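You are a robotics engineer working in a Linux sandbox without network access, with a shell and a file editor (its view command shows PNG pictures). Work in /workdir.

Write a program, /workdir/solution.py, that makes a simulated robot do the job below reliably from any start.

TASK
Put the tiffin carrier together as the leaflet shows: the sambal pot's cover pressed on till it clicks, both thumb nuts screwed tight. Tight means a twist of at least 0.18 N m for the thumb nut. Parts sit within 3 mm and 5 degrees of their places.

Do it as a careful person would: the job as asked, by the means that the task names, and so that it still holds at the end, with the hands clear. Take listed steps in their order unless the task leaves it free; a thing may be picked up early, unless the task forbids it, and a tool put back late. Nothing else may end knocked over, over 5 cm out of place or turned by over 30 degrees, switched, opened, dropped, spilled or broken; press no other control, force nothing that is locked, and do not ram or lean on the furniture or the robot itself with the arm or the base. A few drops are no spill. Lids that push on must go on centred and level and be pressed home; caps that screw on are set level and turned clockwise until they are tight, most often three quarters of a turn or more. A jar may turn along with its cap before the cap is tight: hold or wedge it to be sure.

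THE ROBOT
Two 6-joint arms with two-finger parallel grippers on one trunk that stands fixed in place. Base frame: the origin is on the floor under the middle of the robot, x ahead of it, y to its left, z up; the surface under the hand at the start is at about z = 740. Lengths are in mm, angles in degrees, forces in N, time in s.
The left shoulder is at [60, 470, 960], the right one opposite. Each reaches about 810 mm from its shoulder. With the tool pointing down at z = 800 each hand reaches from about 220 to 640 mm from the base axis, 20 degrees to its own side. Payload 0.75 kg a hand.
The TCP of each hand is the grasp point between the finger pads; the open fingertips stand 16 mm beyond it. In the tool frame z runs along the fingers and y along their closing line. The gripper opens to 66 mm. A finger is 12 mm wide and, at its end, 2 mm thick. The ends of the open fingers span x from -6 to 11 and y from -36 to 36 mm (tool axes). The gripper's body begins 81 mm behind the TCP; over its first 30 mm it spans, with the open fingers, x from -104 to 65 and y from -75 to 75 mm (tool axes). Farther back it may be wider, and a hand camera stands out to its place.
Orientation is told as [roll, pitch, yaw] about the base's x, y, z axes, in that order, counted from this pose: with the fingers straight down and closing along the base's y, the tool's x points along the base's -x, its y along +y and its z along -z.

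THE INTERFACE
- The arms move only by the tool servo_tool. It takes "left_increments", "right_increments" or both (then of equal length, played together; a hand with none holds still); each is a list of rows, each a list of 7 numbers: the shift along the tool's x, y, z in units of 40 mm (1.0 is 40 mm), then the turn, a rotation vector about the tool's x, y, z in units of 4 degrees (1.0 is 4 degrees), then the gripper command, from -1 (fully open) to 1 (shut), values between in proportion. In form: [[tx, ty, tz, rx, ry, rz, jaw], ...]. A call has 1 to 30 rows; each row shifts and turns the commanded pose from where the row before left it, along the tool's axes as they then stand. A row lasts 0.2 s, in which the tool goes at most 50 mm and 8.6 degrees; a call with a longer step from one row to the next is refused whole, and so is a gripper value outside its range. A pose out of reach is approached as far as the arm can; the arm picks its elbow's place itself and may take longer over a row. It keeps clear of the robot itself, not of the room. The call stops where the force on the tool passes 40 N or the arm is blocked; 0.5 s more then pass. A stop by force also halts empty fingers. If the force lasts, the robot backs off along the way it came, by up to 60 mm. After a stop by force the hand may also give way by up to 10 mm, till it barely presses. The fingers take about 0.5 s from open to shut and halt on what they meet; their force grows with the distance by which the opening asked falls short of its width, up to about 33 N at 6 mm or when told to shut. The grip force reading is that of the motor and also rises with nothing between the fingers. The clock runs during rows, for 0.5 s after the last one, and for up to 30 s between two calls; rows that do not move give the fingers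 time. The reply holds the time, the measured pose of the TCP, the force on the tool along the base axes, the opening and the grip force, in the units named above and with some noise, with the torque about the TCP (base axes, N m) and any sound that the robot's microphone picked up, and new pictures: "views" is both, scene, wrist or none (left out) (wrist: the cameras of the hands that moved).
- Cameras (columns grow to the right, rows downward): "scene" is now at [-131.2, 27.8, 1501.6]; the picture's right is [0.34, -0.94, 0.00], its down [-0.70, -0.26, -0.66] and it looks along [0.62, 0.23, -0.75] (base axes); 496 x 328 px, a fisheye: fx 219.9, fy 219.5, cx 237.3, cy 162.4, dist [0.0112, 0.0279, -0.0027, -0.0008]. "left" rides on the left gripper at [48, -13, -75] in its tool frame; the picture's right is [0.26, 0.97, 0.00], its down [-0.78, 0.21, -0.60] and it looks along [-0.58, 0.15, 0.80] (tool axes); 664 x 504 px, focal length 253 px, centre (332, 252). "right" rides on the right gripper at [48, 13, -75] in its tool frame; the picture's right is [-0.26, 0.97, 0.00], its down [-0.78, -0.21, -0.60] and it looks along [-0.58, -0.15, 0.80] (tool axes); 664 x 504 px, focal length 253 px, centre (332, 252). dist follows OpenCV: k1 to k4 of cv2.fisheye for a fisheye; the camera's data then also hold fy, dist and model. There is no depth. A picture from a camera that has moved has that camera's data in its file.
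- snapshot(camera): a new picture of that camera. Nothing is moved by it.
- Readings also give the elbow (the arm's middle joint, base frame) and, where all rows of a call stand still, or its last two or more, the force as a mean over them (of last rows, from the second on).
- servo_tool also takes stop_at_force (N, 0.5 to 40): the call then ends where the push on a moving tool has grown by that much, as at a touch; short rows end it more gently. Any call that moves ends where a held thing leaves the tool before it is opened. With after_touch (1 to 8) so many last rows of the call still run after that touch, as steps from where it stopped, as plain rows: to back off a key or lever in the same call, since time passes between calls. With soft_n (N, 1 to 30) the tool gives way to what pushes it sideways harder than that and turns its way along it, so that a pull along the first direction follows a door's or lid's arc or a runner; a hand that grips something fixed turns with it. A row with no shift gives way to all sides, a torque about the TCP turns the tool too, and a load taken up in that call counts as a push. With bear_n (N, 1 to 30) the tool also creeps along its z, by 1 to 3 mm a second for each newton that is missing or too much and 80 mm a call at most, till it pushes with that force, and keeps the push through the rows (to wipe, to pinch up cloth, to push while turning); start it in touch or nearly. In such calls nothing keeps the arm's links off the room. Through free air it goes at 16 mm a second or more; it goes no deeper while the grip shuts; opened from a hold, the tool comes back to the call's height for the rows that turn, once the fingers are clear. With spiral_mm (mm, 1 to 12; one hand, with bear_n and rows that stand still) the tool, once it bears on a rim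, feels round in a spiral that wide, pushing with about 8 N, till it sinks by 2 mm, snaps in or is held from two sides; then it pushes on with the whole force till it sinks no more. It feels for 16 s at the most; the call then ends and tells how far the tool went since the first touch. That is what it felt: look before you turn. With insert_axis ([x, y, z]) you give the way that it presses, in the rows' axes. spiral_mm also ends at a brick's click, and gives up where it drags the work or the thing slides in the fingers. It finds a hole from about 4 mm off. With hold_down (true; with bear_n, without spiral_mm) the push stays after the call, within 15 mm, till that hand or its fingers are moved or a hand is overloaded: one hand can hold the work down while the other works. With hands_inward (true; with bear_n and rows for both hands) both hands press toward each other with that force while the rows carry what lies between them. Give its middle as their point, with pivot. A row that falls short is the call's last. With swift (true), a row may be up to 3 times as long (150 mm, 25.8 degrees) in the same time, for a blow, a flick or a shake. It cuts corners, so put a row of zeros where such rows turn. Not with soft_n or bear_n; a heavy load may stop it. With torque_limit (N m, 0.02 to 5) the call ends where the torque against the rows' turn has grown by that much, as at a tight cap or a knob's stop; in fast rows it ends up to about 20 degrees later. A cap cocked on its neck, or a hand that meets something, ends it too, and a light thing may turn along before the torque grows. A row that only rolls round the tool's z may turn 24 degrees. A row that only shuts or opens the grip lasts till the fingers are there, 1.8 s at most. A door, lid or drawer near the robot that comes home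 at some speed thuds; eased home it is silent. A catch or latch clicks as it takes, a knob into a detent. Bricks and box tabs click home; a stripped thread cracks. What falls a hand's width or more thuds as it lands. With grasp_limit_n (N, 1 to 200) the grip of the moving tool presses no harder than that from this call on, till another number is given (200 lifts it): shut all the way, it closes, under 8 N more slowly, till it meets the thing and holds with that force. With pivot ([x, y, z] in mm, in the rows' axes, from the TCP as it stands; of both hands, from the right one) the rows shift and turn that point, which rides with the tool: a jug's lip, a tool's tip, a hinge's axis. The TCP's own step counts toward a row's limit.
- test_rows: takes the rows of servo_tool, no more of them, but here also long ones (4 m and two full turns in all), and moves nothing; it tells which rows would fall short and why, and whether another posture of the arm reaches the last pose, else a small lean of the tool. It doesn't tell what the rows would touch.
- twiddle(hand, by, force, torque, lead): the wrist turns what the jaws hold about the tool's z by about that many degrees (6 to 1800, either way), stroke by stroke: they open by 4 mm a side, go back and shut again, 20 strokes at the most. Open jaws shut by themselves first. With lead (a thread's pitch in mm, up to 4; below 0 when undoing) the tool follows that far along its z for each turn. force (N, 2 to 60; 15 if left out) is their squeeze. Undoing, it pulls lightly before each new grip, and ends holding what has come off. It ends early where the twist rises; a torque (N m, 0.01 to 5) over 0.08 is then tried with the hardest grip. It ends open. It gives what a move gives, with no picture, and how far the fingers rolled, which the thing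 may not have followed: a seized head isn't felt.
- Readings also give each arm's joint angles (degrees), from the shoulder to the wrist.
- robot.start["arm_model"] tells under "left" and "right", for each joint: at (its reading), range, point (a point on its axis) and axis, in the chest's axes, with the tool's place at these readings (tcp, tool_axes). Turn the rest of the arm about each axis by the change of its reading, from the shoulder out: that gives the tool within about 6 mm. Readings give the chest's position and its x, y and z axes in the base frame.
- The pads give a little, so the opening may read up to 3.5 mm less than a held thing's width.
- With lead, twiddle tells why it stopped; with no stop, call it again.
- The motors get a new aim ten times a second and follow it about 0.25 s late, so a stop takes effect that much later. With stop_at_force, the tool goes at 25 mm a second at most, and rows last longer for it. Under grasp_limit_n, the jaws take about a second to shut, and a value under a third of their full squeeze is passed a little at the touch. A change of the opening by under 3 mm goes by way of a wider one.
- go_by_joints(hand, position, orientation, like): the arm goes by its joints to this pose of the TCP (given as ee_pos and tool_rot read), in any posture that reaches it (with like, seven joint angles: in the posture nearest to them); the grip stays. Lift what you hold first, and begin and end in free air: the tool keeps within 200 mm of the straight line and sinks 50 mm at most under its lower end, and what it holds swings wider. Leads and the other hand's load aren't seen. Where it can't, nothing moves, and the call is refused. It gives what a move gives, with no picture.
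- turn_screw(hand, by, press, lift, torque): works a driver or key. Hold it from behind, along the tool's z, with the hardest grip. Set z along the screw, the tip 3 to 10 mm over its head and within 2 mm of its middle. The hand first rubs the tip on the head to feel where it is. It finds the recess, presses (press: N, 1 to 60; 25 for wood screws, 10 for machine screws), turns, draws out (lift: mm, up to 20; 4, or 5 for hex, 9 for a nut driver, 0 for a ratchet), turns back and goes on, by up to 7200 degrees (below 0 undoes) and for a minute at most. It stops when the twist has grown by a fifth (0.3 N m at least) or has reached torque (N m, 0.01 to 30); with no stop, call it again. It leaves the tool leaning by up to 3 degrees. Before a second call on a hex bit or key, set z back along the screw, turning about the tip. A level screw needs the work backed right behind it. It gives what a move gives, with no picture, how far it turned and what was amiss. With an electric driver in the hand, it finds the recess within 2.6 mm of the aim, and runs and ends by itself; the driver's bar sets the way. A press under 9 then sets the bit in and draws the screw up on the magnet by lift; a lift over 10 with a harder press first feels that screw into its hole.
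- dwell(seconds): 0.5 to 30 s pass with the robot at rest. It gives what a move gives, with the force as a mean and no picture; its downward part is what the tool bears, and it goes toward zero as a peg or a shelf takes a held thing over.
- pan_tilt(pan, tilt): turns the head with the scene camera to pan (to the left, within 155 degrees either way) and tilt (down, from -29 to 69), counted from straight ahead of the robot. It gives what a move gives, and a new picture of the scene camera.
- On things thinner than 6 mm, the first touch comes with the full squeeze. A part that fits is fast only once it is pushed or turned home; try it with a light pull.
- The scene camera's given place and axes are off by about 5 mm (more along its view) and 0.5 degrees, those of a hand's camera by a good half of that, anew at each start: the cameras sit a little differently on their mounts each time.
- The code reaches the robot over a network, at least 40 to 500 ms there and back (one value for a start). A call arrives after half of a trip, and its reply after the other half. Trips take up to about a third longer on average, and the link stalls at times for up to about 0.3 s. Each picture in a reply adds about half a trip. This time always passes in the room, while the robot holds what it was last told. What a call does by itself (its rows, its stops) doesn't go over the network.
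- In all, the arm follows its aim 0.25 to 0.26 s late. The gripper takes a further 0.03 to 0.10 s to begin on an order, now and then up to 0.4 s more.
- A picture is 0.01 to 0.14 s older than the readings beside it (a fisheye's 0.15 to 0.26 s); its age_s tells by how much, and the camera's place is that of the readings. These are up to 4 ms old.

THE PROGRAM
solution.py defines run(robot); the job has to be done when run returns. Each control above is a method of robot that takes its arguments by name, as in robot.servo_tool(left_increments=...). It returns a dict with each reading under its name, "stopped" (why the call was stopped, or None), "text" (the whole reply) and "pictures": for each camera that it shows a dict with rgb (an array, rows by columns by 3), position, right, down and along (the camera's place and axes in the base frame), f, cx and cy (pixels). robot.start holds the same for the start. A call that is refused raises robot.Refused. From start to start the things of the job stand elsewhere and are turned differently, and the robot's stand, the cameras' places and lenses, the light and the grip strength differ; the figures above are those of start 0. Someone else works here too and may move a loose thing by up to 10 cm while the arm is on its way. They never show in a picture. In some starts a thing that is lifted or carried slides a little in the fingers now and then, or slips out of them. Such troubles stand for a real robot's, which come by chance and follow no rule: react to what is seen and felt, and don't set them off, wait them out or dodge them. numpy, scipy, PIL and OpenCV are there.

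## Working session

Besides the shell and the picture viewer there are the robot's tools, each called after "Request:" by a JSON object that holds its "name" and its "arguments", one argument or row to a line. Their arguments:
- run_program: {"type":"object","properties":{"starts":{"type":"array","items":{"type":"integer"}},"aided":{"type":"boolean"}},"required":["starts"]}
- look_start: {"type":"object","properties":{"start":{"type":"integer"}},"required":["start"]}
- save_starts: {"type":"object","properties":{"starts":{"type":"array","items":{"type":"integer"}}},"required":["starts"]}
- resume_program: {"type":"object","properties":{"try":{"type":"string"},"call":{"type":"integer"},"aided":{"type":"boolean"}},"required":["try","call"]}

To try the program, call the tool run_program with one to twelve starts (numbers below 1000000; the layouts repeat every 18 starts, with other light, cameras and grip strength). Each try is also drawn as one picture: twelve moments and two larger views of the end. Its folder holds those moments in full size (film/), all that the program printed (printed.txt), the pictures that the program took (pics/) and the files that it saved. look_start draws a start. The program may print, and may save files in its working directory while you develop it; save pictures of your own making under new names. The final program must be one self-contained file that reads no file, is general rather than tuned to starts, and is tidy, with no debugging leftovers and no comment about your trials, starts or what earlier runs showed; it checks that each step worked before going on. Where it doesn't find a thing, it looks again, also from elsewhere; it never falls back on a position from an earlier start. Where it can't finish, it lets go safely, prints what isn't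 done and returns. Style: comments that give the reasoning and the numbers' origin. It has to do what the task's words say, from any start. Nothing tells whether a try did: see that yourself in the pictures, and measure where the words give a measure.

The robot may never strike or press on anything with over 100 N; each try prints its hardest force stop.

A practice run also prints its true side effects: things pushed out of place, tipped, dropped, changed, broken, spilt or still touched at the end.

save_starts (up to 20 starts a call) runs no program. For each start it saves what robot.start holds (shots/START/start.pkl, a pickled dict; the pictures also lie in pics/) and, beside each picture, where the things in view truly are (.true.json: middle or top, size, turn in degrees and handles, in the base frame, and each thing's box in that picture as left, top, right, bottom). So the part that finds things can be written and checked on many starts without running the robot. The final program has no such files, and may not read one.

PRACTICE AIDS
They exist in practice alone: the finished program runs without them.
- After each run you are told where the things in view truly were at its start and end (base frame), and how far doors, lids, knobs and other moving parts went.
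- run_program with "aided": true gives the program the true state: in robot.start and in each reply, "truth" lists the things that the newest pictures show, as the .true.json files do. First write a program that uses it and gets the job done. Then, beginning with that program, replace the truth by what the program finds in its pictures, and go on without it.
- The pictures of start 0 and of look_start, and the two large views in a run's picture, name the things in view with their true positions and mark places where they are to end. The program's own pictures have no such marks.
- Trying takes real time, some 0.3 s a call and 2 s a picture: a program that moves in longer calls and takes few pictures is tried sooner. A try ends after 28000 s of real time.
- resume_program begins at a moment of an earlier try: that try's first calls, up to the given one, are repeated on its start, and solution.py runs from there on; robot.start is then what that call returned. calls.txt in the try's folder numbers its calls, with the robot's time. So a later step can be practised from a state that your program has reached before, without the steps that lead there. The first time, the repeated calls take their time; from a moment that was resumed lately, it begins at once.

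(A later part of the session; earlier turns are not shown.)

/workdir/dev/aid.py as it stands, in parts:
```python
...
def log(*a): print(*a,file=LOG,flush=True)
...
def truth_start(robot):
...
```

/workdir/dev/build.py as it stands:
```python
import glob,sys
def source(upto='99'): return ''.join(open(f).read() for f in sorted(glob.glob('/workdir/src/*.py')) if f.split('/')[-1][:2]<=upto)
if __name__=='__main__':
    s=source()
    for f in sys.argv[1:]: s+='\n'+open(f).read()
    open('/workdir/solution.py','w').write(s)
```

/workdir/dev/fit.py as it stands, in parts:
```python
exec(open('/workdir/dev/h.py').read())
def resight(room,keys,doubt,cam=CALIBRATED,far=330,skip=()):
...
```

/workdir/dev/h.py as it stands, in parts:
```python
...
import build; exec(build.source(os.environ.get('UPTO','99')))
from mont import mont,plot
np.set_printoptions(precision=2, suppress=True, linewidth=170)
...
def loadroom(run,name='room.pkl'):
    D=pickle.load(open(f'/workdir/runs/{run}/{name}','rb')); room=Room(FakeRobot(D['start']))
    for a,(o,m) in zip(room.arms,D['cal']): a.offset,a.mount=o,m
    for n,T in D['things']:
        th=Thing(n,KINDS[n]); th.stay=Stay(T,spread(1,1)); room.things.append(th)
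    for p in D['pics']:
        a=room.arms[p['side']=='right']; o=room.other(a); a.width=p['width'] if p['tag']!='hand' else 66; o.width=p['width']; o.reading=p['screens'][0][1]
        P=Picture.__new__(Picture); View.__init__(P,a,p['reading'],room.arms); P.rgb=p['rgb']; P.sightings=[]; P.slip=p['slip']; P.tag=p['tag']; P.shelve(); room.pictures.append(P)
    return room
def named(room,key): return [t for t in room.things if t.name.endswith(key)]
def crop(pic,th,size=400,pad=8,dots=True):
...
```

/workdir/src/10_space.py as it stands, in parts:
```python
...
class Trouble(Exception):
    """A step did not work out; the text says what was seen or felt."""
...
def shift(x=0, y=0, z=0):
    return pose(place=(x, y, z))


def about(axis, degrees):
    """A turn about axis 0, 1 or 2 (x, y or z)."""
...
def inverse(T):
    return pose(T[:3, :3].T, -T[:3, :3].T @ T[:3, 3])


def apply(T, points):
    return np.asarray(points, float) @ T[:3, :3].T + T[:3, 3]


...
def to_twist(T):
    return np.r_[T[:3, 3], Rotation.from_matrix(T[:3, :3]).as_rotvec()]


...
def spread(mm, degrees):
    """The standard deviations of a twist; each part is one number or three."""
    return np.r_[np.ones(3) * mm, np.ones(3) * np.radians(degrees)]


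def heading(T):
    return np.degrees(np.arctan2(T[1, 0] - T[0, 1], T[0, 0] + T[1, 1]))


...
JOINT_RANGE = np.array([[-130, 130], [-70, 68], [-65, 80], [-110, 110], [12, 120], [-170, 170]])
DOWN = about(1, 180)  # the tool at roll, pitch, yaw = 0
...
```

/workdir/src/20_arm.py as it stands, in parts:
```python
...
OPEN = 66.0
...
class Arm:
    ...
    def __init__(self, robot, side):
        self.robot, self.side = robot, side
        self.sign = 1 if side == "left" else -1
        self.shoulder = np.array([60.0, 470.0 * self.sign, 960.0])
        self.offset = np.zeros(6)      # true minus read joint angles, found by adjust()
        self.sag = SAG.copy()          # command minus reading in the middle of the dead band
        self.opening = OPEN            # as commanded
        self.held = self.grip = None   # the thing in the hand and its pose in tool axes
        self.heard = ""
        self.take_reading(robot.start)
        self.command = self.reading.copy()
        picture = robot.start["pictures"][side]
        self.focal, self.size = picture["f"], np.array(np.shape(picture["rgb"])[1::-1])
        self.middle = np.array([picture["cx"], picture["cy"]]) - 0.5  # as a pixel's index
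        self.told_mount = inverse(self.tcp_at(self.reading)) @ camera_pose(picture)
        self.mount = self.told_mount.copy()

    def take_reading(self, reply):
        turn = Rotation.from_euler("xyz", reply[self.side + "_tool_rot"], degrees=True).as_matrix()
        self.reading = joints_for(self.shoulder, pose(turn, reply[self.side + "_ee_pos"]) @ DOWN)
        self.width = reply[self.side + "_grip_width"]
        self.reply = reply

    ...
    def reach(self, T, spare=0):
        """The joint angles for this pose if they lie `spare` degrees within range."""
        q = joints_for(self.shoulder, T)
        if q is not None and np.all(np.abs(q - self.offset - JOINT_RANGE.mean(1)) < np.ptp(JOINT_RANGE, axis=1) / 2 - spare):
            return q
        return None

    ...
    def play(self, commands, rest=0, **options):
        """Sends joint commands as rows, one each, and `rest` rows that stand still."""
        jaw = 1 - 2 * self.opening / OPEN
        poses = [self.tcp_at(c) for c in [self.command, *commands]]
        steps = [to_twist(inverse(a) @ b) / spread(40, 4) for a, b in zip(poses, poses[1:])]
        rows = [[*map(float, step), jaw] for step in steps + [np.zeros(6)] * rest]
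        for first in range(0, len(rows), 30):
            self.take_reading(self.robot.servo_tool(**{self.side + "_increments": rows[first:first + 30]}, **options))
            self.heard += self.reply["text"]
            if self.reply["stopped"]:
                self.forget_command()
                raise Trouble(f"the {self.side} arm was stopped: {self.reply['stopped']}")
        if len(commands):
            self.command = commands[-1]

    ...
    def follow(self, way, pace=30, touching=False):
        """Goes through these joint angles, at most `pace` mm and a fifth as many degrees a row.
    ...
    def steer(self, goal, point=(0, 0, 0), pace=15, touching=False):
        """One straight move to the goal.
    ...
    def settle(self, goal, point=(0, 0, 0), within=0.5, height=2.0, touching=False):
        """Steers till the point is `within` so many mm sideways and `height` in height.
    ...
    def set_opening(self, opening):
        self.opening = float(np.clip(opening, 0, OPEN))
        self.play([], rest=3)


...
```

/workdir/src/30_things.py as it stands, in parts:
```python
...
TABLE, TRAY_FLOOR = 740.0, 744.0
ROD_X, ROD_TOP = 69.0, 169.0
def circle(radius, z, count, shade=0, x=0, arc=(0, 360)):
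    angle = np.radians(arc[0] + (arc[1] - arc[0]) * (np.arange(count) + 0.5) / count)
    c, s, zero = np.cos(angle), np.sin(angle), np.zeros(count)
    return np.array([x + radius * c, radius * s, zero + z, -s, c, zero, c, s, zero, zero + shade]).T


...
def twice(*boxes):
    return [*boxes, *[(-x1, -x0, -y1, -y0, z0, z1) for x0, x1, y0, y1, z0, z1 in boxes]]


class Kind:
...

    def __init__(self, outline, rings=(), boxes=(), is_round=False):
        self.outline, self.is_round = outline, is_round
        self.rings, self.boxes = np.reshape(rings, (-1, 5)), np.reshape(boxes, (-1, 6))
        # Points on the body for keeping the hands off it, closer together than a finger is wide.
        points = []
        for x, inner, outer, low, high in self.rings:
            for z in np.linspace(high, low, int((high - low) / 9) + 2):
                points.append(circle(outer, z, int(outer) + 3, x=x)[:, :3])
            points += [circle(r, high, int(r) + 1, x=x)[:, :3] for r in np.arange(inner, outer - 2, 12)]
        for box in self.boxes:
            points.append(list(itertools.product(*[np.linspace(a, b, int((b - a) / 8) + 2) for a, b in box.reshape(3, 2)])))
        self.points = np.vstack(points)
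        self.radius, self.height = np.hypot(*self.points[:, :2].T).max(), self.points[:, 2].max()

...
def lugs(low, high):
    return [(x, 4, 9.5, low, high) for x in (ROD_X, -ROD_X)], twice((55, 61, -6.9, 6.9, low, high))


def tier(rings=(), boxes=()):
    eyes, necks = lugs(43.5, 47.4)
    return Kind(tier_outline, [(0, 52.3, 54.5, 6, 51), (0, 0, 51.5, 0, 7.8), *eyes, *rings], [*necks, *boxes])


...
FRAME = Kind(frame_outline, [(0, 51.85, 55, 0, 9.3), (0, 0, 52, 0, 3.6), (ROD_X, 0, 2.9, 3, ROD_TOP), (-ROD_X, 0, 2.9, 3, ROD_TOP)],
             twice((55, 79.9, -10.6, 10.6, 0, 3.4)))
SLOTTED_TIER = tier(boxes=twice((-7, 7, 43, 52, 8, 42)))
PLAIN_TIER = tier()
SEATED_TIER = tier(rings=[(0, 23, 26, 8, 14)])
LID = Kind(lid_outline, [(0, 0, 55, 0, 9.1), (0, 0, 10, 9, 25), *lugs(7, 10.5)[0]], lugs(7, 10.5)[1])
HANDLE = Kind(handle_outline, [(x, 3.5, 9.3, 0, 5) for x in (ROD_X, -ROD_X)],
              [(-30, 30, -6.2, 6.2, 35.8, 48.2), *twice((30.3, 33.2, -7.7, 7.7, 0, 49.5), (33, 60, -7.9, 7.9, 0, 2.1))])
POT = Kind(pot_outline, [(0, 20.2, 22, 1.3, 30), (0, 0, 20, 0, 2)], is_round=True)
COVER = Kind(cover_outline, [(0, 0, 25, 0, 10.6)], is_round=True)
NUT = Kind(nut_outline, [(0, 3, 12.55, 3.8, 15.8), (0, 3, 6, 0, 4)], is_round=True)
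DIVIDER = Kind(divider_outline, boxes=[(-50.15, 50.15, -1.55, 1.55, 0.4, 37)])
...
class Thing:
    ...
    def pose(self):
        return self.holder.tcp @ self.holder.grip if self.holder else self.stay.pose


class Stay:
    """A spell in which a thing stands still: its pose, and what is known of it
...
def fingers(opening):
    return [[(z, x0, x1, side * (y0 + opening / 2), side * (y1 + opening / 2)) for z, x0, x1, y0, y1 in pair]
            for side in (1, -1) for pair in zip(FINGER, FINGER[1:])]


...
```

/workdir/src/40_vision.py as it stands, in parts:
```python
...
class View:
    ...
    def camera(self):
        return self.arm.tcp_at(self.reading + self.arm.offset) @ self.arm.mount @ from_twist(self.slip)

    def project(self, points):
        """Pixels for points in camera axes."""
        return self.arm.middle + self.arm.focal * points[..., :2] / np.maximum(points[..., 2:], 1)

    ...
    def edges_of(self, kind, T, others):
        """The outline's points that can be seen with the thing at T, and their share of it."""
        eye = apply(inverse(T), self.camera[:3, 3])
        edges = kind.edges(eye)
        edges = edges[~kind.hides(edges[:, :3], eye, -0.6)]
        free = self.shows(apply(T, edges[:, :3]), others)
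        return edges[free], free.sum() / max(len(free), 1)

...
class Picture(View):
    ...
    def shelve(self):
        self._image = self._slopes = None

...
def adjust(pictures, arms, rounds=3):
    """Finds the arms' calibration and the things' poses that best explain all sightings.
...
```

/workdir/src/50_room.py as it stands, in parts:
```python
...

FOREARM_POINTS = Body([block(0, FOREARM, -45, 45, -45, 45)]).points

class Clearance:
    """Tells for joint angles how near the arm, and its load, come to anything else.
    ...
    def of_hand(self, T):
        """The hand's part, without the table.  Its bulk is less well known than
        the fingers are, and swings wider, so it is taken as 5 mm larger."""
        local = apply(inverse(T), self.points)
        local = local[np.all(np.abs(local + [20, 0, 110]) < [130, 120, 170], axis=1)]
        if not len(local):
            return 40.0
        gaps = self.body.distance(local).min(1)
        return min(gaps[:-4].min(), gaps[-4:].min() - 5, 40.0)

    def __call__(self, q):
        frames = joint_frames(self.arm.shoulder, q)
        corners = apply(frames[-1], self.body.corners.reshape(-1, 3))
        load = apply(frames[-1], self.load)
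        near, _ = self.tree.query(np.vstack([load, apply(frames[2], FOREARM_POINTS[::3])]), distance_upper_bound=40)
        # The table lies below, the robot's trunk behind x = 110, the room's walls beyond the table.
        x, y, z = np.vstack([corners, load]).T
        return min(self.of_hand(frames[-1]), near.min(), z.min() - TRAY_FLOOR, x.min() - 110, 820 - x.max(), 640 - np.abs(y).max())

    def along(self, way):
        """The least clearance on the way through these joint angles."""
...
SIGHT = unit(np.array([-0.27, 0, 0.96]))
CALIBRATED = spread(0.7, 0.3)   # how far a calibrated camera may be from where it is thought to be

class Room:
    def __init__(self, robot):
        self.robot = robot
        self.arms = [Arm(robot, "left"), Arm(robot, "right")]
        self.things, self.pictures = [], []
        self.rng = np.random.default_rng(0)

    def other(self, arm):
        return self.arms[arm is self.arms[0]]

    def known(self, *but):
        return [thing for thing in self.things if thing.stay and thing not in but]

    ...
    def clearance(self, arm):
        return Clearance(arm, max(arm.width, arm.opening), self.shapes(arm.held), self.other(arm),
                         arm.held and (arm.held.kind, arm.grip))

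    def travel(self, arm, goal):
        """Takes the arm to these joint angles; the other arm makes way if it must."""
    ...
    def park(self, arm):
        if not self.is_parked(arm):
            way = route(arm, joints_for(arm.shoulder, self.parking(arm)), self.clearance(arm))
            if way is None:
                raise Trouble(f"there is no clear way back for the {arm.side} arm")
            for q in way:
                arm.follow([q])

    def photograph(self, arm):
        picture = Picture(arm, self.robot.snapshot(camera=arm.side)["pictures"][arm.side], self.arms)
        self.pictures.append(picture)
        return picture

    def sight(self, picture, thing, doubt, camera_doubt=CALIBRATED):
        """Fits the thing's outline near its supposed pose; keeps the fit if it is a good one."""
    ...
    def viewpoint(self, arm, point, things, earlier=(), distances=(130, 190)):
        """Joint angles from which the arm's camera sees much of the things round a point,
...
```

View /tmp/m.png

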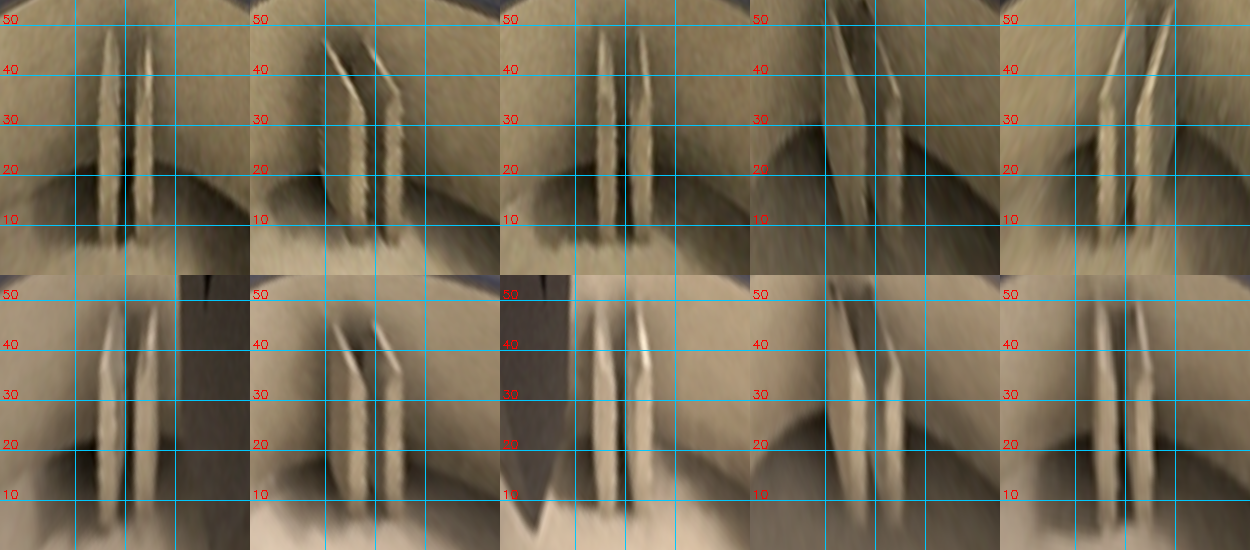

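```bash
cd /workdir; python3 - <<'E'
s=open('/workdir/src/30_things.py').read()
s=s.replace("twice((-7, 7, 43, 52, 8, 42))","twice((-5.3, 5.3, 43, 52, 7, 35))").replace("(0, 23, 26, 8, 14)","(0, 22.56, 26.2, 7, 12.1)").replace("(0, 0, 51.5, 0, 7.8)","(0, 0, 51.5, 0, 7)")
open('/workdir/src/30_things.py','w').write(s)
s=open('/workdir/src/50_room.py').read()
s=s.replace('''        # The table lies below, the robot's trunk behind x = 110, the room's walls beyond the table.
        x, y, z = np.vstack([corners, load]).T
        return min(self.of_hand(frames[-1]), near.min(), z.min() - TRAY_FLOOR, x.min() - 110, 820 - x.max(), 640 - np.abs(y).max())
''','''        x, y, z = np.vstack([corners, load]).T
        # The table lies below, and the room's walls stand beyond it.
        return min(self.of_hand(frames[-1]), near.min(), z.min() - TRAY_FLOOR, 820 - x.max(), 640 - np.abs(y).max())
''')
s=s.replace('''        """The hand's part, without the table.  Its bulk is less well known than
        the fingers are, and swings wider, so it is taken as 5 mm larger."""
''','''        """The hand's part, without the table.  Its bulk is less well known than
        the fingers are, and swings wider, so it is taken as 5 mm larger."""
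        x, _, z = apply(T, self.body.corners.reshape(-1, 3)).T
        room = min(np.maximum(x - PLATFORM[0], z - PLATFORM[1]).min(), x.min() - 60, 40.0)
''').replace('''            return 40.0
        gaps''','''            return room
        gaps''').replace("gaps[-4:].min() - 5, 40.0)","gaps[-4:].min() - 5, room)")
s=s.replace("FOREARM_POINTS =","PLATFORM = 185, 840   # the front and the top of the slab that the arms stand on\nFOREARM_POINTS =",1)
s=s.replace('''        self.things, self.pictures = [], []
''','''        self.arms[0].other, self.arms[1].other = self.arms[::-1]
        self.things, self.pictures = [], []
''').replace('''    def other(self, arm):
        return self.arms[arm is self.arms[0]]

''','').replace('self.other(arm)','arm.other')
s+='''
    def renew(self, thing, T=None, doubt=STANDING):
        """The thing may have stirred, so earlier pictures no longer tell where it is."""
        T = thing.pose if T is None else T
        thing.stay = Stay(T, doubt)

    def look(self, arm, doubts):
        """Takes a picture and fits the things that `doubts` names, each within its doubt.

        Returns those that were found.  Big things that stand in view are fitted
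        as well: they keep the two arms' cameras in step."""
        picture, found = self.photograph(arm), []
        for thing, doubt in doubts.items():
            for wider in (1, 2):
                sighting = self.sight(picture, thing, doubt * wider)
                log('   look', arm.side, thing.name, 'match %.2f share %.2f' % (sighting.match, sighting.share), to_twist(inverse(thing.stay.pose) @ sighting.pose) * [1, 1, 1, 57, 57, 57] if sighting.match else '', len(self.pictures) - 1)
                if sighting.is_good:
                    thing.stay.pose = sighting.pose
                    found.append(thing)
                    break
        for thing in self.known(*doubts):
            if thing.kind.is_landmark and not thing.holder and not thing.fitted:
                self.sight(picture, thing, spread(0.3, 0.3))
        picture.shelve()
        adjust(self.pictures, self.arms)
        for thing in found:
            if thing.holder:
                thing.holder.grip = inverse(thing.holder.tcp) @ thing.stay.pose
        keep(self, picture, doubts)
        return found
'''
s=s.replace("CALIBRATED = spread","STANDING = spread((10, 10, 0.3), (0.3, 0.3, 10))   # a thing on a level floor may only shift and turn\nCALIBRATED = spread",1)
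open('/workdir/src/50_room.py','w').write(s)
s=open('/workdir/src/20_arm.py').read()
s=s.replace('''            self.heard += self.reply["text"]
''','''            self.other.take_reading(self.reply)
            self.heard += self.reply["text"]
''').replace('''        self.heard = ""
''','''        self.other, self.heard = None, ""
''')
open('/workdir/src/20_arm.py','w').write(s)
s=open('/workdir/src/30_things.py').read()
s=s.replace("is_round=False):\n        self.outline, self.is_round = outline, is_round","is_round=False, is_landmark=False):\n        self.outline, self.is_round, self.is_landmark = outline, is_round, is_landmark")
s=s.replace("[*necks, *boxes])","[*necks, *boxes], is_landmark=True)").replace("lugs(7, 10.5)[1])","lugs(7, 10.5)[1], is_landmark=True)")
open('/workdir/src/30_things.py','w').write(s)
h=open('/workdir/dev/h.py').read().replace('room.other(a)','a.other').replace("from mont import","log=print; keep=lambda *a:None\nfrom mont import"); open('/workdir/dev/h.py','w').write(h)
E
cat > src/70_handling.py <<'E'


# ----------------------------------------------------------------------------
# Taking hold of things and setting them down
# ----------------------------------------------------------------------------

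PAD = np.array([4.0, 0, 9])   # the middle of the fingertips' pads, in tool axes


class Grasp:
    """A way to hold a thing: the pads close on `point` (its axes) along the thing's y
    turned by `angle`.  The hand may roll about the thing's x and lean about the closing
    line; its fingertips stay above `lowest`.  `cost` tells how much less safe a hold it is."""

    def __init__(self, point, width, opening, angle=0, lean=0, roll=0, lowest=0, cost=0):
        self.width, self.opening, self.cost = width, opening, cost + abs(lean) / 12 + abs(roll) / 10
        self.point = np.array(point, float)
        T = shift(*point) @ about(2, angle) @ about(0, roll) @ about(1, lean) @ DOWN @ shift(*-PAD)
        tips = apply(T, [(-2, 0, 16), (10, 0, 16)])[:, 2].min()
        self.tool = shift(z=max(lowest - tips, 0)) @ T


LEANS = (0, 15, -15, 30, -30, 42, -42)
# A tier is pinched at its wall, half way between the eyes, so that the hand passes between the rods.
TIER_GRASPS = [Grasp(apply(about(2, off), (0, 53.4, 36)), 2.2, 26, off + flip, lean, cost=abs(off) / 20)
               for off in (0, 12, -12, 22, -22, 32, -32) for flip in (0, 180) for lean in LEANS[:5]]
GRASPS = {
    SLOTTED_TIER: TIER_GRASPS, PLAIN_TIER: TIER_GRASPS, SEATED_TIER: TIER_GRASPS,
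    FRAME: [Grasp((ROD_X, 0, 110), 6, 36, angle, lean, cost=2 * abs(np.cos(np.radians(angle))))
            for angle in range(0, 360, 30) for lean in (*LEANS, 55, -55)],
    DIVIDER: [Grasp((x, 0, 26), 3, 22, 0, lean, cost=abs(x) / 25) for x in (0, 16, -16, 24, -24, 32, -32) for lean in LEANS],
    POT: [Grasp((0, 0, 19), 44, 64, 0, lean) for lean in LEANS],
    COVER: [Grasp((0, 0, 5), 50, OPEN, 0, lean, lowest=2.5) for lean in LEANS],
    NUT: [Grasp((0, 0, 10), 25, 46, 0, lean, lowest=4.5) for lean in LEANS],
    LID: [Grasp((0, 0, 18), 20, 42, angle, lean, lowest=12) for angle in range(0, 180, 20) for lean in LEANS],
    HANDLE: [Grasp((0, 0, 40), 17.6, 40, 0, lean, roll) for lean in LEANS for roll in (0, 20, -20)],
}


def twins(kind, T):
    """The poses in which a thing looks just as it does at T."""
    return [T @ about(2, angle) for angle in range(0, 360, 15 if kind.is_round else 180)]


def best_hold(arm, kind, T, grasp, lift, clearance):
    """Of a thing's twin poses, the one at which this grasp has most room, down at the
    thing and `lift` mm above it; and a mark for that room, below 0 if there is too little."""
    best, most = None, -1
    for twin in twins(kind, T):
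        tool = twin @ grasp.tool
        ends = [arm.reach(tool, 2), arm.reach(shift(z=lift) @ tool, 2)]
        if ends[0] is None or ends[1] is None:
            continue
        spare = np.min([np.minimum(q - JOINT_RANGE[:, 0], JOINT_RANGE[:, 1] - q) for q in ends])
        gap = min(clearance.of_hand(shift(z=up) @ tool) for up in (0, 25, 60) if up <= lift)
        mark = min(gap, 9) + min(spare, 20) / 4 + min(np.cos(np.radians(ends[0][5])), 0)
        if gap > 2.5 and mark > most:
            best, most = twin, mark
    return best, most


def choose_grasp(room, thing, places, arms, grasps=None):
    """The arm and the grasp that do best at all of these places (pose, lift) of the thing."""
    best, most, shapes = None, -np.inf, room.shapes(thing)
    for arm in arms:
        clearances = {}
        for grasp in grasps or GRASPS[thing.kind]:
            marks = []
            for k, (T, lift) in enumerate(places):
                if k not in clearances:
                    clearances[k] = Clearance(arm, grasp.opening, [*shapes, (thing.kind, T)])
                marks.append(best_hold(arm, thing.kind, T, grasp, lift, clearances[k])[1])
                if marks[-1] < 0 or marks[-1] - grasp.cost < most:
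                    break
            else:
                mark = (min(marks) + np.mean(marks)) / 2 - grasp.cost
                if mark > most:
                    best, most = (arm, grasp), mark
    return best


def hold_at(room, arm, thing, T, grasp, lift):
    """The twin of T at which the grasp fits best."""
    twin, _ = best_hold(arm, thing.kind, T, grasp, lift, Clearance(arm, grasp.opening, [*room.shapes(thing), (thing.kind, T)]))
    if twin is None:
        raise Trouble(f"the {arm.side} hand has no room at the {thing.name}")
    return twin


HOVER = 70   # mm above a grasp: the thing is in the camera's view, the fingers are clear of it


def pick(room, arm, thing, grasp):
    """Looks at the thing from just above, takes it and lifts it off."""
    room.park(arm.other)
    arm.set_opening(OPEN)
    room.renew(thing, hold_at(room, arm, thing, thing.pose, grasp, HOVER), thing.stay.doubt)
    room.travel(arm, arm.reach(shift(z=HOVER) @ thing.pose @ grasp.tool))
    if not room.look(arm, {thing: spread((3, 3, 0.7), (0.7, 0.7, 2))}):
        raise Trouble(f"the {thing.name} is not where it was")
    tool = thing.pose @ grasp.tool
    arm.set_opening(grasp.opening)
    # The fingertips stop just over the thing to take aim.
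    above = shift(z=min(thing.kind.height - grasp.point[2], 25) + 16) @ tool
    arm.steer(above, PAD)
    arm.settle(above, PAD, within=1.2, height=4)
    arm.steer(tool, PAD, touching=True)
    arm.settle(tool, PAD, within=1.2, height=1.5, touching=True)
    miss = arm.miss(tool, PAD)
    log('pick', thing.name, arm.side, 'miss', miss * [1, 1, 1, 57, 57, 57], np.round(arm.q))
    if np.linalg.norm(miss[:3]) > 4:
        raise Trouble(f"the {arm.side} hand did not get down round the {thing.name}")
    arm.set_opening(0)
    log('   width', arm.width, arm.reply[arm.side + '_finger_force'])
    if not grasp.width - 4.5 < arm.width < grasp.width + 3:
        raise Trouble(f"the fingers closed to {arm.width:.0f} mm on the {thing.name}")
    # Closing centres the thing between the fingers.
    grip = inverse(arm.tcp) @ thing.pose
    arm.held, arm.grip, thing.holder = thing, shift(y=-apply(grip, grasp.point)[1]) @ grip, arm
    arm.steer(shift(z=20) @ arm.tcp, pace=8, touching=True)
    arm.steer(shift(z=HOVER) @ tool, touching=True)
    log('   lifted', arm.width)


IN_HAND = spread(3, 3)


def study(room, arm, bases, views=2):
    """Measures the held thing and those it is to go on, in the same pictures: from
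    the other hand, at several places, and from the holding hand."""
    thing, watcher, eyes, seen = arm.held, arm.other, [], []
    doubts = {thing: IN_HAND, **{base: spread((2, 2, 0.5), (0.4, 0.4, 1.5)) for base in bases}}
    room.renew(thing, doubt=IN_HAND)
    for base in bases:
        room.renew(base, doubt=base.stay.doubt)
    for _ in range(views):
        q = room.viewpoint(watcher, apply(thing.pose, (0, 0, thing.kind.height / 2)), list(doubts), eyes, (150, 200))
        if q is None:
            break
        room.travel(watcher, q)
        found = room.look(watcher, doubts)
        eyes.append(room.pictures[-1].camera[:3, 3])
        doubts.update({other: spread(0.7, 0.7) for other in found})
        seen += found
    seen += room.look(arm, doubts)
    for other in doubts:
        if other not in seen:
            raise Trouble(f"the {other.name} is not to be seen where it should be")


def lower(arm, goal, push=3):
    """Lets the held thing down toward its goal and a little beyond.  The arm yields about
    a mm for each newton, so it is sent no more than 20 mm ahead of where it has got to.
    Returns how high above its goal the thing has come to rest."""
    point, tool = arm.grip[:3, 3], goal @ inverse(arm.grip)
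    height, stalls = -arm.miss(tool, point)[2], 0
    while height > -push / 2 and stalls < 2:
        arm.steer(shift(z=max(height - 20, -push)) @ tool, point, pace=8, touching=True)
        before, height = height, -arm.miss(tool, point)[2]
        stalls = stalls + 1 if before - height < 1.5 else 0
        log('   lower', arm.miss(tool, point) * [1, 1, 1, 57, 57, 57], arm.reply[arm.side + '_wrist_force'], arm.width)
    return height


def release(room, arm, opening, lift):
    """Lets go without a jerk and draws the hand straight up."""
    thing = arm.held
    arm.follow([arm.q], touching=True)
    T = thing.pose
    arm.set_opening(opening)
    arm.held = thing.holder = None
    room.renew(thing, T, spread(2, 2))
    arm.steer(shift(z=lift) @ arm.tcp, touching=True)
E
cat >> dev/aid.py <<'E'
KEPT=[]
def keep(room,picture,doubts):
    im=(255*(picture.rgb/255.)**.7).astype(np.uint8); im=cv2.resize(im,None,fx=1.5,fy=1.5,interpolation=cv2.INTER_CUBIC); found=[s.thing for s in picture.sightings]
    for th in doubts:
        if not th.stay: continue
        e,_=picture.edges_of(th.kind,th.stay.pose,room.known(th))
        for x in (picture.project(apply(inverse(picture.camera)@th.stay.pose,e[:,:3]))+.5)*1.5-.5: cv2.circle(im,tuple(int(v) for v in np.round(x*16)),12,(0,255,255) if th in found else (255,0,255),-1,cv2.LINE_AA,4)
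    cv2.imwrite('look%03d.jpg'%room.pictures.index(picture),im[::-1,::-1,::-1],[1,88])
E
cat > dev/probe4.py <<'E'
import traceback
def thread(room,thing,seat,entry):
    frame=named(room,'frame')[0]
    lift=entry-seat+12
    arm,grasp=choose_grasp(room,thing,[(thing.pose,HOVER),(frame.pose@shift(z=seat),lift)],room.arms)
    log(thing.name,arm.side,grasp.point,grasp.cost)
    pick(room,arm,thing,grasp)
    goal=hold_at(room,arm,thing,frame.pose@shift(z=seat),grasp,lift); rel=inverse(frame.pose)@goal
    room.travel(arm,arm.reach(shift(z=lift+20)@goal@inverse(arm.grip)))
    g0=arm.grip.copy(); study(room,arm,[frame]); log('grip change',to_twist(inverse(g0)@arm.grip)*[1,1,1,57,57,57])
    for k in range(4):
        goal=frame.pose@rel; top=shift(z=entry-seat)@goal; pt=apply(arm.grip,(0,0,169-entry))
        arm.settle(shift(z=5)@top@inverse(arm.grip),pt,within=.5); log('settled',arm.miss(shift(z=5)@top@inverse(arm.grip),pt)*[1,1,1,57,57,57],room.robot.n)
        arm.steer(shift(z=-6)@top@inverse(arm.grip),pt,pace=6,touching=True); m=arm.miss(shift(z=-6)@top@inverse(arm.grip),pt); log('entered',m*[1,1,1,57,57,57])
        room.renew(thing,doubt=IN_HAND); room.renew(frame); g0=arm.grip.copy(); room.look(arm.other,{thing:spread(1,1.5),frame:spread(1,1)}); room.look(arm,{thing:spread(1,1),frame:spread(1,1)})
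        eyes=apply(inverse(frame.pose@rel@shift(z=-seat))@thing.pose,[(69,0,169-entry),(-69,0,169-entry)])-[(69,0,169),(-69,0,169)]; log('eyes',eyes.ravel(),'grip change',to_twist(inverse(g0)@arm.grip)*[1,1,1,57,57,57])
        if eyes[:,2].max()<-2.5: break
    else: raise Trouble('not on')
    h=lower(arm,frame.pose@rel); log('height',h)
    release(room,arm,grasp.opening,lift); thing.fitted=True
    room.renew(frame); room.look(arm.other,{thing:spread(1.5,1.5),frame:spread(1.5,1)})
    log('seat',to_twist(inverse(frame.pose@rel)@thing.pose)*[1,1,1,57,57,57])
    room.park(arm.other); room.park(arm)
def run(robot):
  try:
    room=truth_start(robot)
    for t in room.things: t.stay.doubt=STANDING if t.kind!=HANDLE else spread(3,3)
    frame=named(room,'frame')[0]; y0={4:20,0:0,1:20,10:20,11:20}.get(int(os.getcwd().split('start')[-1])%18,20)
    goal=shift(335,y0,740)
    arm,grasp=choose_grasp(room,frame,[(frame.pose,HOVER),(goal,HOVER)],room.arms); log('frame',arm.side,grasp.cost)
    pick(room,arm,frame,grasp)
    goal=hold_at(room,arm,frame,goal,grasp,HOVER)
    room.travel(arm,arm.reach(shift(z=35)@goal@inverse(arm.grip)))
    g0=arm.grip.copy()
    try: study(room,arm,[],1)
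    except Trouble as e: log(e)
    log('grip change',to_twist(inverse(g0)@arm.grip)*[1,1,1,57,57,57])
    log('height',lower(arm,goal)); release(room,arm,grasp.opening,80)
    room.renew(frame,goal); room.look(arm.other,{frame:spread((4,4,.5),(.5,.5,4))}); log('frame at',frame.pose[:3,3],heading(frame.pose))
    room.park(arm); room.park(arm.other)
    thread(room,named(room,'green tiffin tier')[0],3.5,125.5)
    thread(room,named(room,'yellow tiffin tier')[0],48.7,125.5)
  except Exception: log(traceback.format_exc())
E
python3 dev/build.py dev/aid.py dev/probe4.py; python3 -c "
exec(open('/workdir/dev/h.py').read())
room=loadroom('008_start4'); f=named(room,'frame')[0]
for k in ['frame','green tiffin tier','nut','lid','handle','cover','divider']:
    t=named(room,k)[0]; t0=time.time(); r=choose_grasp(room,t,[(t.pose,70)],room.arms); print(k,r and (r[0].side,r[1].point,r[1].cost),time.time()-t0)
"
```

```text
frame ('right', array([ 69.,   0., 110.]), np.float64(1.2246467991473532e-16)) 0.4986271858215332
green tiffin tier ('left', array([-28.3 ,  45.29,  36.  ]), 1.6) 0.3952643871307373
nut ('left', array([ 0.,  0., 10.]), 0.0) 0.46764326095581055
lid ('right', array([ 0.,  0., 18.]), 0.0) 0.2697014808654785
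handle ('right', array([ 0.,  0., 40.]), 0.0) 0.08174395561218262
cover ('right', array([0., 0., 5.]), 1.25) 0.2643697261810303
divider ('left', array([ 0.,  0., 26.]), 0.0) 0.27622294425964355
```

Request:
{"name": "run_program", "arguments": {
  "starts": [4,1,10],
  "aided": true
}}

```text
start 4: the program ran to its end; ended at 244 s after 172 calls; force stops 0; side effects: none; picture: runs/009_start4/film.png
truly, at the start (base frame, mm): tiffin frame middle [431.0, -37.0, 824.0], turned -75.0 degrees; green tiffin tier middle [364.0, 316.0, 769.0], turned -82.0 degrees; yellow tiffin tier middle [507.0, 315.0, 769.0], turned 100.0 degrees; pink tiffin tier middle [403.0, -237.0, 769.0], turned 178.0 degrees; tier divider middle [386.0, 178.0, 762.0], turned -82.0 degrees; sambal pot middle [485.0, 166.0, 759.0], turned 35.0 degrees; tiffin lid middle [438.0, -416.0, 757.0], turned 70.0 degrees; tiffin handle middle [604.0, -440.0, 769.0], turned 137.0 degrees; sambal pot cover middle [581.0, -197.0, 750.0], turned 160.0 degrees; thumb nut middle [329.0, 130.0, 752.0], turned 94.0 degrees; thumb nut middle [323.0, -106.0, 748.0], turned 155.0 degrees; black lid tray middle [456.0, -324.0, 745.0], turned -92.0 degrees; tiffin leaflet middle [731.0, -53.0, 873.0], turned -91.0 degrees; black tier tray middle [445.0, 267.0, 747.0], turned -82.0 degrees
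truly, at the end (base frame, mm): tiffin frame middle [341.0, 22.0, 824.0], turned 175.0 degrees; green tiffin tier middle [342.0, 25.0, 773.0], turned -168.0 degrees; yellow tiffin tier middle [349.0, 28.0, 827.0], turned 176.0 degrees; pink tiffin tier middle [403.0, -237.0, 769.0], turned 178.0 degrees; tier divider middle [386.0, 178.0, 762.0], turned -82.0 degrees; sambal pot middle [485.0, 166.0, 759.0], turned 35.0 degrees; tiffin lid middle [438.0, -416.0, 757.0], turned 70.0 degrees; tiffin handle middle [604.0, -440.0, 769.0], turned 137.0 degrees; sambal pot cover middle [581.0, -197.0, 750.0], turned 160.0 degrees; thumb nut middle [329.0, 130.0, 752.0], turned 94.0 degrees; thumb nut middle [323.0, -106.0, 748.0], turned 155.0 degrees; black lid tray middle [456.0, -324.0, 745.0], turned -92.0 degrees; black tier tray middle [445.0, 267.0, 747.0], turned -82.0 degrees

start 1: the program ran to its end; ended at 158 s after 85 calls; force stops 0; side effects: tiffin green is still touched; picture: runs/009_start1/film.png
truly, at the start (base frame, mm): tiffin frame middle [489.0, -38.0, 824.0], turned 142.0 degrees; green tiffin tier middle [390.0, 331.0, 769.0], turned 83.0 degrees; yellow tiffin tier middle [532.0, 315.0, 769.0], turned -89.0 degrees; pink tiffin tier middle [395.0, -245.0, 769.0], turned -180.0 degrees; tier divider middle [391.0, 173.0, 762.0], turned -89.0 degrees; sambal pot middle [307.0, 37.0, 755.0], turned -161.0 degrees; tiffin lid middle [362.0, -401.0, 757.0], turned -173.0 degrees; tiffin handle middle [616.0, -328.0, 769.0], turned 34.0 degrees; sambal pot cover middle [315.0, -112.0, 746.0], turned 137.0 degrees; thumb nut middle [624.0, 302.0, 748.0], turned -134.0 degrees; thumb nut middle [277.0, -218.0, 748.0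], turned 0.0 degrees; black lid tray middle [450.0, -330.0, 745.0], turned -90.0 degrees; tiffin leaflet middle [730.0, -40.0, 873.0], turned -90.0 degrees; black tier tray middle [460.0, 254.0, 747.0], turned -89.0 degrees
truly, at the end (base frame, mm): tiffin frame middle [321.0, -48.0, 838.0], turned 142.0 degrees; green tiffin tier middle [342.0, 24.0, 918.0], turned -178.0 degrees; yellow tiffin tier middle [532.0, 315.0, 769.0], turned -89.0 degrees; pink tiffin tier middle [395.0, -245.0, 769.0], turned -180.0 degrees; tier divider middle [391.0, 173.0, 762.0], turned -89.0 degrees; sambal pot middle [308.0, 39.0, 755.0], turned -163.0 degrees; tiffin lid middle [362.0, -401.0, 757.0], turned -173.0 degrees; sambal pot cover middle [315.0, -112.0, 746.0], turned 137.0 degrees; thumb nut middle [624.0, 302.0, 748.0], turned -134.0 degrees; thumb nut middle [277.0, -218.0, 748.0], turned 0.0 degrees; black lid tray middle [450.0, -330.0, 745.0], turned -90.0 degrees; black tier tray middle [460.0, 254.0, 747.0], turned -89.0 degrees; tiffin leaflet middle [730.0, -40.0, 873.0], turned -90.0 degrees

start 10: the program ran to its end; ended at 157 s after 88 calls; force stops 0; side effects: tiffin green is still touched; tiffin green does not stay where it was left; picture: runs/009_start10/film.png
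truly, at the start (base frame, mm): tiffin frame middle [451.0, 9.0, 824.0], turned -87.0 degrees; green tiffin tier middle [343.0, 406.0, 769.0], turned 178.0 degrees; yellow tiffin tier middle [509.0, 401.0, 769.0], turned -86.0 degrees; pink tiffin tier middle [467.0, -179.0, 769.0], turned -87.0 degrees; tier divider middle [377.0, 251.0, 762.0], turned -86.0 degrees; sambal pot middle [298.0, 63.0, 755.0], turned 178.0 degrees; tiffin lid middle [395.0, -355.0, 757.0], turned -180.0 degrees; tiffin handle middle [601.0, -340.0, 769.0], turned 162.0 degrees; sambal pot cover middle [578.0, 60.0, 746.0], turned 131.0 degrees; thumb nut middle [272.0, -6.0, 748.0], turned 147.0 degrees; black tier tray middle [441.0, 336.0, 747.0], turned -86.0 degrees; black lid tray middle [450.0, -280.0, 745.0], turned -90.0 degrees
truly, at the end (base frame, mm): tiffin frame middle [341.0, 7.0, 838.0], turned -8.0 degrees; green tiffin tier middle [343.0, 27.0, 881.0], turned 174.0 degrees; yellow tiffin tier middle [509.0, 401.0, 769.0], turned -86.0 degrees; pink tiffin tier middle [467.0, -179.0, 769.0], turned -87.0 degrees; tier divider middle [377.0, 251.0, 762.0], turned -86.0 degrees; sambal pot middle [310.0, 84.0, 755.0], turned 169.0 degrees; tiffin lid middle [395.0, -355.0, 757.0], turned -180.0 degrees; tiffin handle middle [601.0, -340.0, 769.0], turned 162.0 degrees; thumb nut middle [265.0, -6.0, 748.0], turned 144.0 degrees; thumb nut middle [513.0, -461.0, 748.0], turned -26.0 degrees; black lid tray middle [450.0, -280.0, 745.0], turned -90.0 degrees; black tier tray middle [441.0, 336.0, 747.0], turned -86.0 degrees; tiffin leaflet middle [730.0, 10.0, 873.0], turned -90.0 degrees
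```

```bash
cd /workdir; cut -c1-170 runs/009_start4/log.txt; echo; cut -c1-170 runs/009_start1/log.txt | head -24
```

```text
18 match 0.91 misfit 1.4 [ 1.58  0.26 -0.05 -4.03  0.69  1.06  2.2   0.54  2.35] [-0.26 -0.08  0.29  0.62 -0.37 -1.31 -3.14  3.88  0.54]
frame left 1.2500000000000004
   look left tiffin frame match 0.90 share 0.68 [-0.46 -0.83 -2.16 -0.06 -0.35 -0.06] 14
pick tiffin frame left miss [-0.57  0.9   0.23 -0.28 -0.01  0.02] [-56.  46. -32.  15.  72. -75.]
   width 5.3 27.1
   lifted 5.5
   look right tiffin frame match 0.45 share 0.88 [ 2.55 -9.63 -0.07 -4.73  1.37  4.43] 15
   look right tiffin frame match 0.84 share 0.88 [  3.6  -12.81   0.22  -3.05  -1.28   7.84] 15
   look left tiffin frame match 0.87 share 0.65 [ 0.49  0.13 -0.74 -0.04  0.1   0.05] 16
grip change [  3.73 -14.03  -1.31  -3.25  -1.2    7.88]
   lower [ 0.82 -2.23 -5.98 -0.4  -0.08  0.58] [-8.6, 11.8, -1.5] 5.5
   lower [-1.19  0.06  0.37 -0.09  0.17  0.15] [3.1, -2.0, 5.8] 5.5
   lower [-1.19  0.16  0.37 -0.09  0.17  0.15] [5.5, -7.4, 2.7] 5.5
   lower [-1.18  0.39  0.35  0.01  0.15  0.15] [1.9, -2.9, 0.5] 5.5
height -0.35130799571766147
   look right tiffin frame match 0.89 share 0.96 [ 0.9   0.63  0.47  0.16  0.11 -0.87] 17
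frame at [336.1   20.56 740.09] -0.8493862185787932
green tiffin tier left [28.3  45.29 36.  ] 1.6
   look left green tiffin tier match 0.79 share 0.76 [ 0.09 -0.4   0.23  0.34 -0.26  0.28] 18
pick green tiffin tier left miss [ 0.31  0.34  0.6  -0.09 -0.3  -0.31] [-27.  26.  21.   0.  44. -93.]
   width 2.6 27.2
   lifted 2.6
   look left green tiffin tier match 0.78 share 0.39 [-0.25 -0.01 -1.2   0.53 -0.03 -0.37] 19
   look left tiffin frame match 0.75 share 0.47 [ 0.44 -0.22  0.5   0.27 -0.09  0.18] 19
grip change [-0.21  0.03 -1.26  0.56 -0.04 -0.37]
settled [-0.12  0.42 -0.03 -0.1   0.11  0.22] 84
entered [-0.59  0.56 -4.8   0.12  0.32 -0.09]
   look right green tiffin tier match 0.00 share 0.00  20
   look right green tiffin tier match 0.00 share 0.00  20
   look right tiffin frame match 0.00 share 0.00  20
   look right tiffin frame match 0.00 share 0.00  20
   look left green tiffin tier match 0.61 share 0.35 [ 1.53 -2.82  0.77 -3.62 -0.68 -1.31] 21
   look left tiffin frame match 0.77 share 0.41 [-0.    0.25 -0.24  1.   -0.18 -0.09] 21
eyes [-0.06 -4.03  0.14 -0.03 -1.27 -1.18] grip change [ 1.54 -2.7   0.74 -3.59 -0.69 -1.31]
settled [ 0.26 -0.58  3.1  -0.16 -0.37  0.12] 97
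entered [-0.19  0.42 -3.43  0.41  0.08 -0.28]
   look right green tiffin tier match 0.00 share 0.00  22
   look right green tiffin tier match 0.00 share 0.00  22
   look right tiffin frame match 0.00 share 0.01  22
   look right tiffin frame match 0.00 share 0.01  22
   look left green tiffin tier match 0.58 share 0.33 [ 0.08 -1.42  2.56 -2.21 -0.61 -0.12] 23
   look left tiffin frame match 0.64 share 0.39 [ 0.39  0.25 -2.19  0.21 -0.22 -0.25] 23
eyes [-1.17 -1.53  1.79 -1.16 -2.43  0.05] grip change [ 0.09 -1.37  2.63 -2.2  -0.6  -0.12]
settled [-0.22  0.24  0.59 -0.18  0.09  0.11] 102
entered [-0.98  0.31 -6.71  0.31  0.59 -0.28]
   look right green tiffin tier match 0.00 share 0.00  24
   look right green tiffin tier match 0.00 share 0.00  24
   look right tiffin frame match 0.00 share 0.01  24
   look right tiffin frame match 0.00 share 0.01  24
   look left green tiffin tier match 0.60 share 0.33 [ 0.59 -0.55 -0.17 -0.85 -1.18  0.74] 25
   look left tiffin frame match 0.68 share 0.42 [ 0.11  0.29 -0.01  2.07 -0.49 -0.06] 25
eyes [-3.31 -6.86  1.58 -3.26 -9.42 -1.05] grip change [ 0.62 -0.49 -0.25 -0.83 -1.21  0.73]
settled [ 0.06 -0.34  0.33 -0.3   0.16  0.25] 108
entered [-0.96 -0.1  -2.49  0.2   0.66 -0.09]
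   look right green tiffin tier match 0.00 share 0.00  26
   look right green tiffin tier match 0.00 share 0.00  26
   look right tiffin frame match 0.00 share 0.01  26
   look right tiffin frame match 0.00 share 0.01  26
   look left green tiffin tier match 0.42 share 0.33 [ 0.26 -0.85  1.97 -3.04 -1.3  -0.84] 27
   look left green tiffin tier match 0.54 share 0.34 [ 0.67  2.53  4.7  -0.92 -0.85  3.84] 27
   look left tiffin frame match 0.74 share 0.43 [-0.14  0.67  5.03  3.57 -1.16  0.61] 27
eyes [ -5.99 -16.79  -8.84  -5.98 -15.65  -9.87] grip change [0. 0. 0. 0. 0. 0.]
   lower [ -0.74  -0.02 -96.64   0.58   0.21  -0.32] [-5.6, 14.9, -0.1] 2.4
   lower [  0.49  -0.67 -76.27  -0.07  -0.07  -0.12] [-1.3, 2.0, 2.3] 2.4
   lower [  1.28  -0.57 -55.26   0.11  -0.04  -0.52] [2.6, -4.1, -0.1] 2.4
   lower [  0.43  -0.07 -35.3    0.25   0.05  -0.21] [0.3, -2.6, 1.5] 2.4
   lower [  1.19  -1.69 -13.95  -0.15  -0.13  -0.28] [-4.8, 9.1, 0.5] 2.4
   lower [-3.37  3.28 -8.13  0.81  0.71 -0.15] [-3.9, 6.4, 8.6] 3.1
   lower [-3.49  3.86 -6.86  1.11  0.65 -0.24] [-1.4, 2.6, 9.1] 3.3
   lower [-3.12  3.54 -6.78  1.06  0.56 -0.24] [0.6, -0.7, 8.8] 3.3
height 6.781927550599676
   look right green tiffin tier match 0.00 share 0.00  28
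   look right green tiffin tier match 0.00 share 0.00  28
   look right tiffin frame match 0.00 share 0.00  28
   look right tiffin frame match 0.00 share 0.00  28
seat [-3.57  2.39  7.37  1.01  0.67  0.37]
yellow tiffin tier left [ 0.  53.4 36. ] 0.0
   look left yellow tiffin tier match 0.78 share 0.68 [0.39 0.51 0.78 0.42 0.49 0.26] 29
pick yellow tiffin tier left miss [-0.73  0.39  0.62  0.08 -0.37  0.37] [-17.  45. -18.   0.  62.  63.]
   width 2.6 26.3
   lifted 2.6
   look right yellow tiffin tier match 0.91 share 0.94 [ 4.19  1.53  0.22 -0.21  0.13  1.37] 30
   look right tiffin frame match 0.41 share 0.42 [ 9.81 10.83  1.33 -0.12 -0.79  0.12] 30
   look right tiffin frame match 0.57 share 0.44 [ 1.17  4.89  5.   -4.81  2.73 -4.83] 30
   look right yellow tiffin tier match 0.91 share 0.94 [-0.28 -1.03 -0.81 -0.17  0.14 -0.  ] 31
   look right tiffin frame match 0.64 share 0.45 [ 1.19 -6.55 -1.73 -2.57 -0.78  0.23] 31
   look left yellow tiffin tier match 0.83 share 0.15 [-0.79 -0.44  0.84  0.63 -0.33 -0.07] 32
   look left yellow tiffin tier match 0.90 share 0.15 [-0.78 -0.43  0.83  0.63 -0.33 -0.03] 32
   look left tiffin frame match 0.53 share 0.06 [ 1.41  0.57  0.32  0.   -0.07  1.13] 32
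   look left tiffin frame match 0.00 share 0.03  32
grip change [ 2.51  1.19 -1.07 -0.17  0.21  1.41]
settled [-0.16 -0.29 -0.06 -0.04  0.15  0.25] 149
entered [-0.53  1.54 -1.2   0.2  -0.07 -0.14]
   look right yellow tiffin tier match 0.85 share 0.91 [-0.4  -0.58  0.58 -0.02  0.03  0.24] 33
   look right tiffin frame match 0.85 share 0.47 [  0.75  -0.12 -10.73   0.34  -0.01   1.28] 33
   look left yellow tiffin tier match 0.87 share 0.15 [-0.79 -0.21  0.43  0.68 -0.16 -0.04] 34
   look left yellow tiffin tier match 0.84 share 0.15 [-0.8  -0.24  0.41  0.66 -0.16 -0.01] 34
   look left tiffin frame match 0.69 share 0.13 [-1.07 -0.16  2.24 -1.42  3.63 -0.71] 34
   look left tiffin frame match 0.91 share 0.36 [-0.49 -0.73 -2.41 -9.8   5.02 -0.19] 34
eyes [-16.11 -32.08  10.64 -15.61 -29.4   -0.78] grip change [-0.38 -0.61  0.57 -0.05  0.03  0.23]
settled [ 0.47  0.11 -0.88 -0.08 -0.12  0.07] 157
entered [-1.97  1.23 -0.37 -0.08  0.2  -0.16]
   look right yellow tiffin tier match 0.81 share 0.94 [ 0.28 -0.13 -0.79  0.07  0.04  0.01] 35
   look right tiffin frame match 0.57 share 0.40 [ 0.45 -0.06  2.69  0.9  -1.91 -0.07] 35
   look left yellow tiffin tier match 0.74 share 0.17 [-0.22  1.4  -1.61  1.48 -0.44  0.03] 36
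   look left yellow tiffin tier match 0.68 share 0.17 [-0.97  0.3  -2.28  0.43  0.37 -0.01] 36
   look left tiffin frame match 0.80 share 0.17 [-0.55  1.79 -0.32  2.85  0.82 -1.33] 36
   look left tiffin frame match 0.69 share 0.17 [ 0.15  0.95  3.25 -3.08 -5.37 -1.47] 36
eyes [ -0.39 -12.54 -10.89  -0.3   -9.35  -6.88] grip change [ 0.49 -0.64 -2.02 -0.11  0.12 -0.03]
   lower [ -2.38   0.52 -49.48   0.09   0.33  -0.37] [0.5, 1.3, 2.1] 2.6
   lower [ -0.79   0.61 -30.59   0.13   0.19  -0.15] [0.4, -1.7, 1.2] 2.6
   lower [ -3.83   3.43 -17.4    0.64   0.69  -0.11] [-0.6, 0.3, 8.7] 2.6
   lower [ -4.77   5.14 -10.29   1.15   0.97  -0.01] [1.1, -0.3, 13.1] 2.6
   lower [ -4.73   5.44 -10.12   1.23   0.86  -0.22] [-3.4, 5.6, 14.5] 2.6
   lower [ -4.34   5.48 -10.27   1.35   0.86   0.08] [-2.1, 3.2, 13.4] 2.6
height 10.266171767077708
   look right yellow tiffin tier match 0.85 share 0.88 [ 0.25 -1.64  2.24 -1.58 -2.33 -0.94] 37
   look right tiffin frame match 0.58 share 0.45 [ 0.62 -0.38 -0.17  0.55 -0.31  0.66] 37
seat [ 3.84 -7.12 11.76 -3.13 -2.99 -1.92]

18 match 0.78 misfit 4.6 [-0.83  0.68 -0.4   1.8   0.37 -2.68 -1.51  2.46  2.11] [-2.14  0.6   0.05  3.43  2.48  0.75 -3.78  3.49 -1.27]
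frame right 1.2500000000000004
   look right tiffin frame match 0.89 share 1.00 [-2.98 -0.7  -2.43 -0.2   0.22 -0.86] 14
pick tiffin frame right miss [-0.36  0.18 -1.39 -0.16 -0.04  0.01] [ 52.  46. -33.   0.  61.   1.]
   width 5.2 32.8
   lifted 5.2
   look left tiffin frame match 0.75 share 0.89 [ 6.24 -2.05 -5.04 -1.3  -1.58  0.94] 15
   look right tiffin frame match 0.78 share 0.82 [-1.75 -1.24  0.37  0.58 -0.49 -0.5 ] 16
grip change [ 3.76 -0.4  -2.25 -0.39 -1.87  0.42]
   lower [  1.73 -12.98 -30.03  -2.23   0.47  -0.46] [-0.4, 1.3, 14.5] 5.2
   lower [  0.99 -12.38 -29.7   -2.39   0.39   0.13] [-3.4, -2.2, 13.6] 5.2
height 29.702220215521493
   look left tiffin frame match 0.20 share 0.98 [ 0.87 20.52  7.69  0.17 -0.16 11.06] 17
   look left tiffin frame match 0.23 share 0.92 [11.71 46.44 -5.42 -0.67 -0.22 -4.82] 17
frame at [335.  20. 740.] 180.0
green tiffin tier left [28.3  45.29 36.  ] 1.6
   look left green tiffin tier match 0.84 share 0.74 [ 1.4  -0.57 -1.1   0.51 -0.99  0.24] 18
pick green tiffin tier left miss [-0.05 -0.1  -0.14 -0.04 -0.05  0.  ] [-21.  15.  40.   0.  35. 109.]
   width 2.6 32.7
   lifted 2.6
   look right green tiffin tier match 0.72 share 0.73 [-0.91  3.22 -7.9   1.73 -1.07  1.18] 19
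   look right tiffin frame match 0.17 share 0.77 [-1.49  0.25 -3.94  2.1  -2.78 -7.87] 19
   look right tiffin frame match 0.12 share 0.76 [-9.11 -3.09 -0.28 -0.68 -2.42 -9.57] 19
   look right green tiffin tier match 0.71 share 0.72 [ 0.02  0.27 -0.44 -0.02  0.01  0.1 ] 20
```

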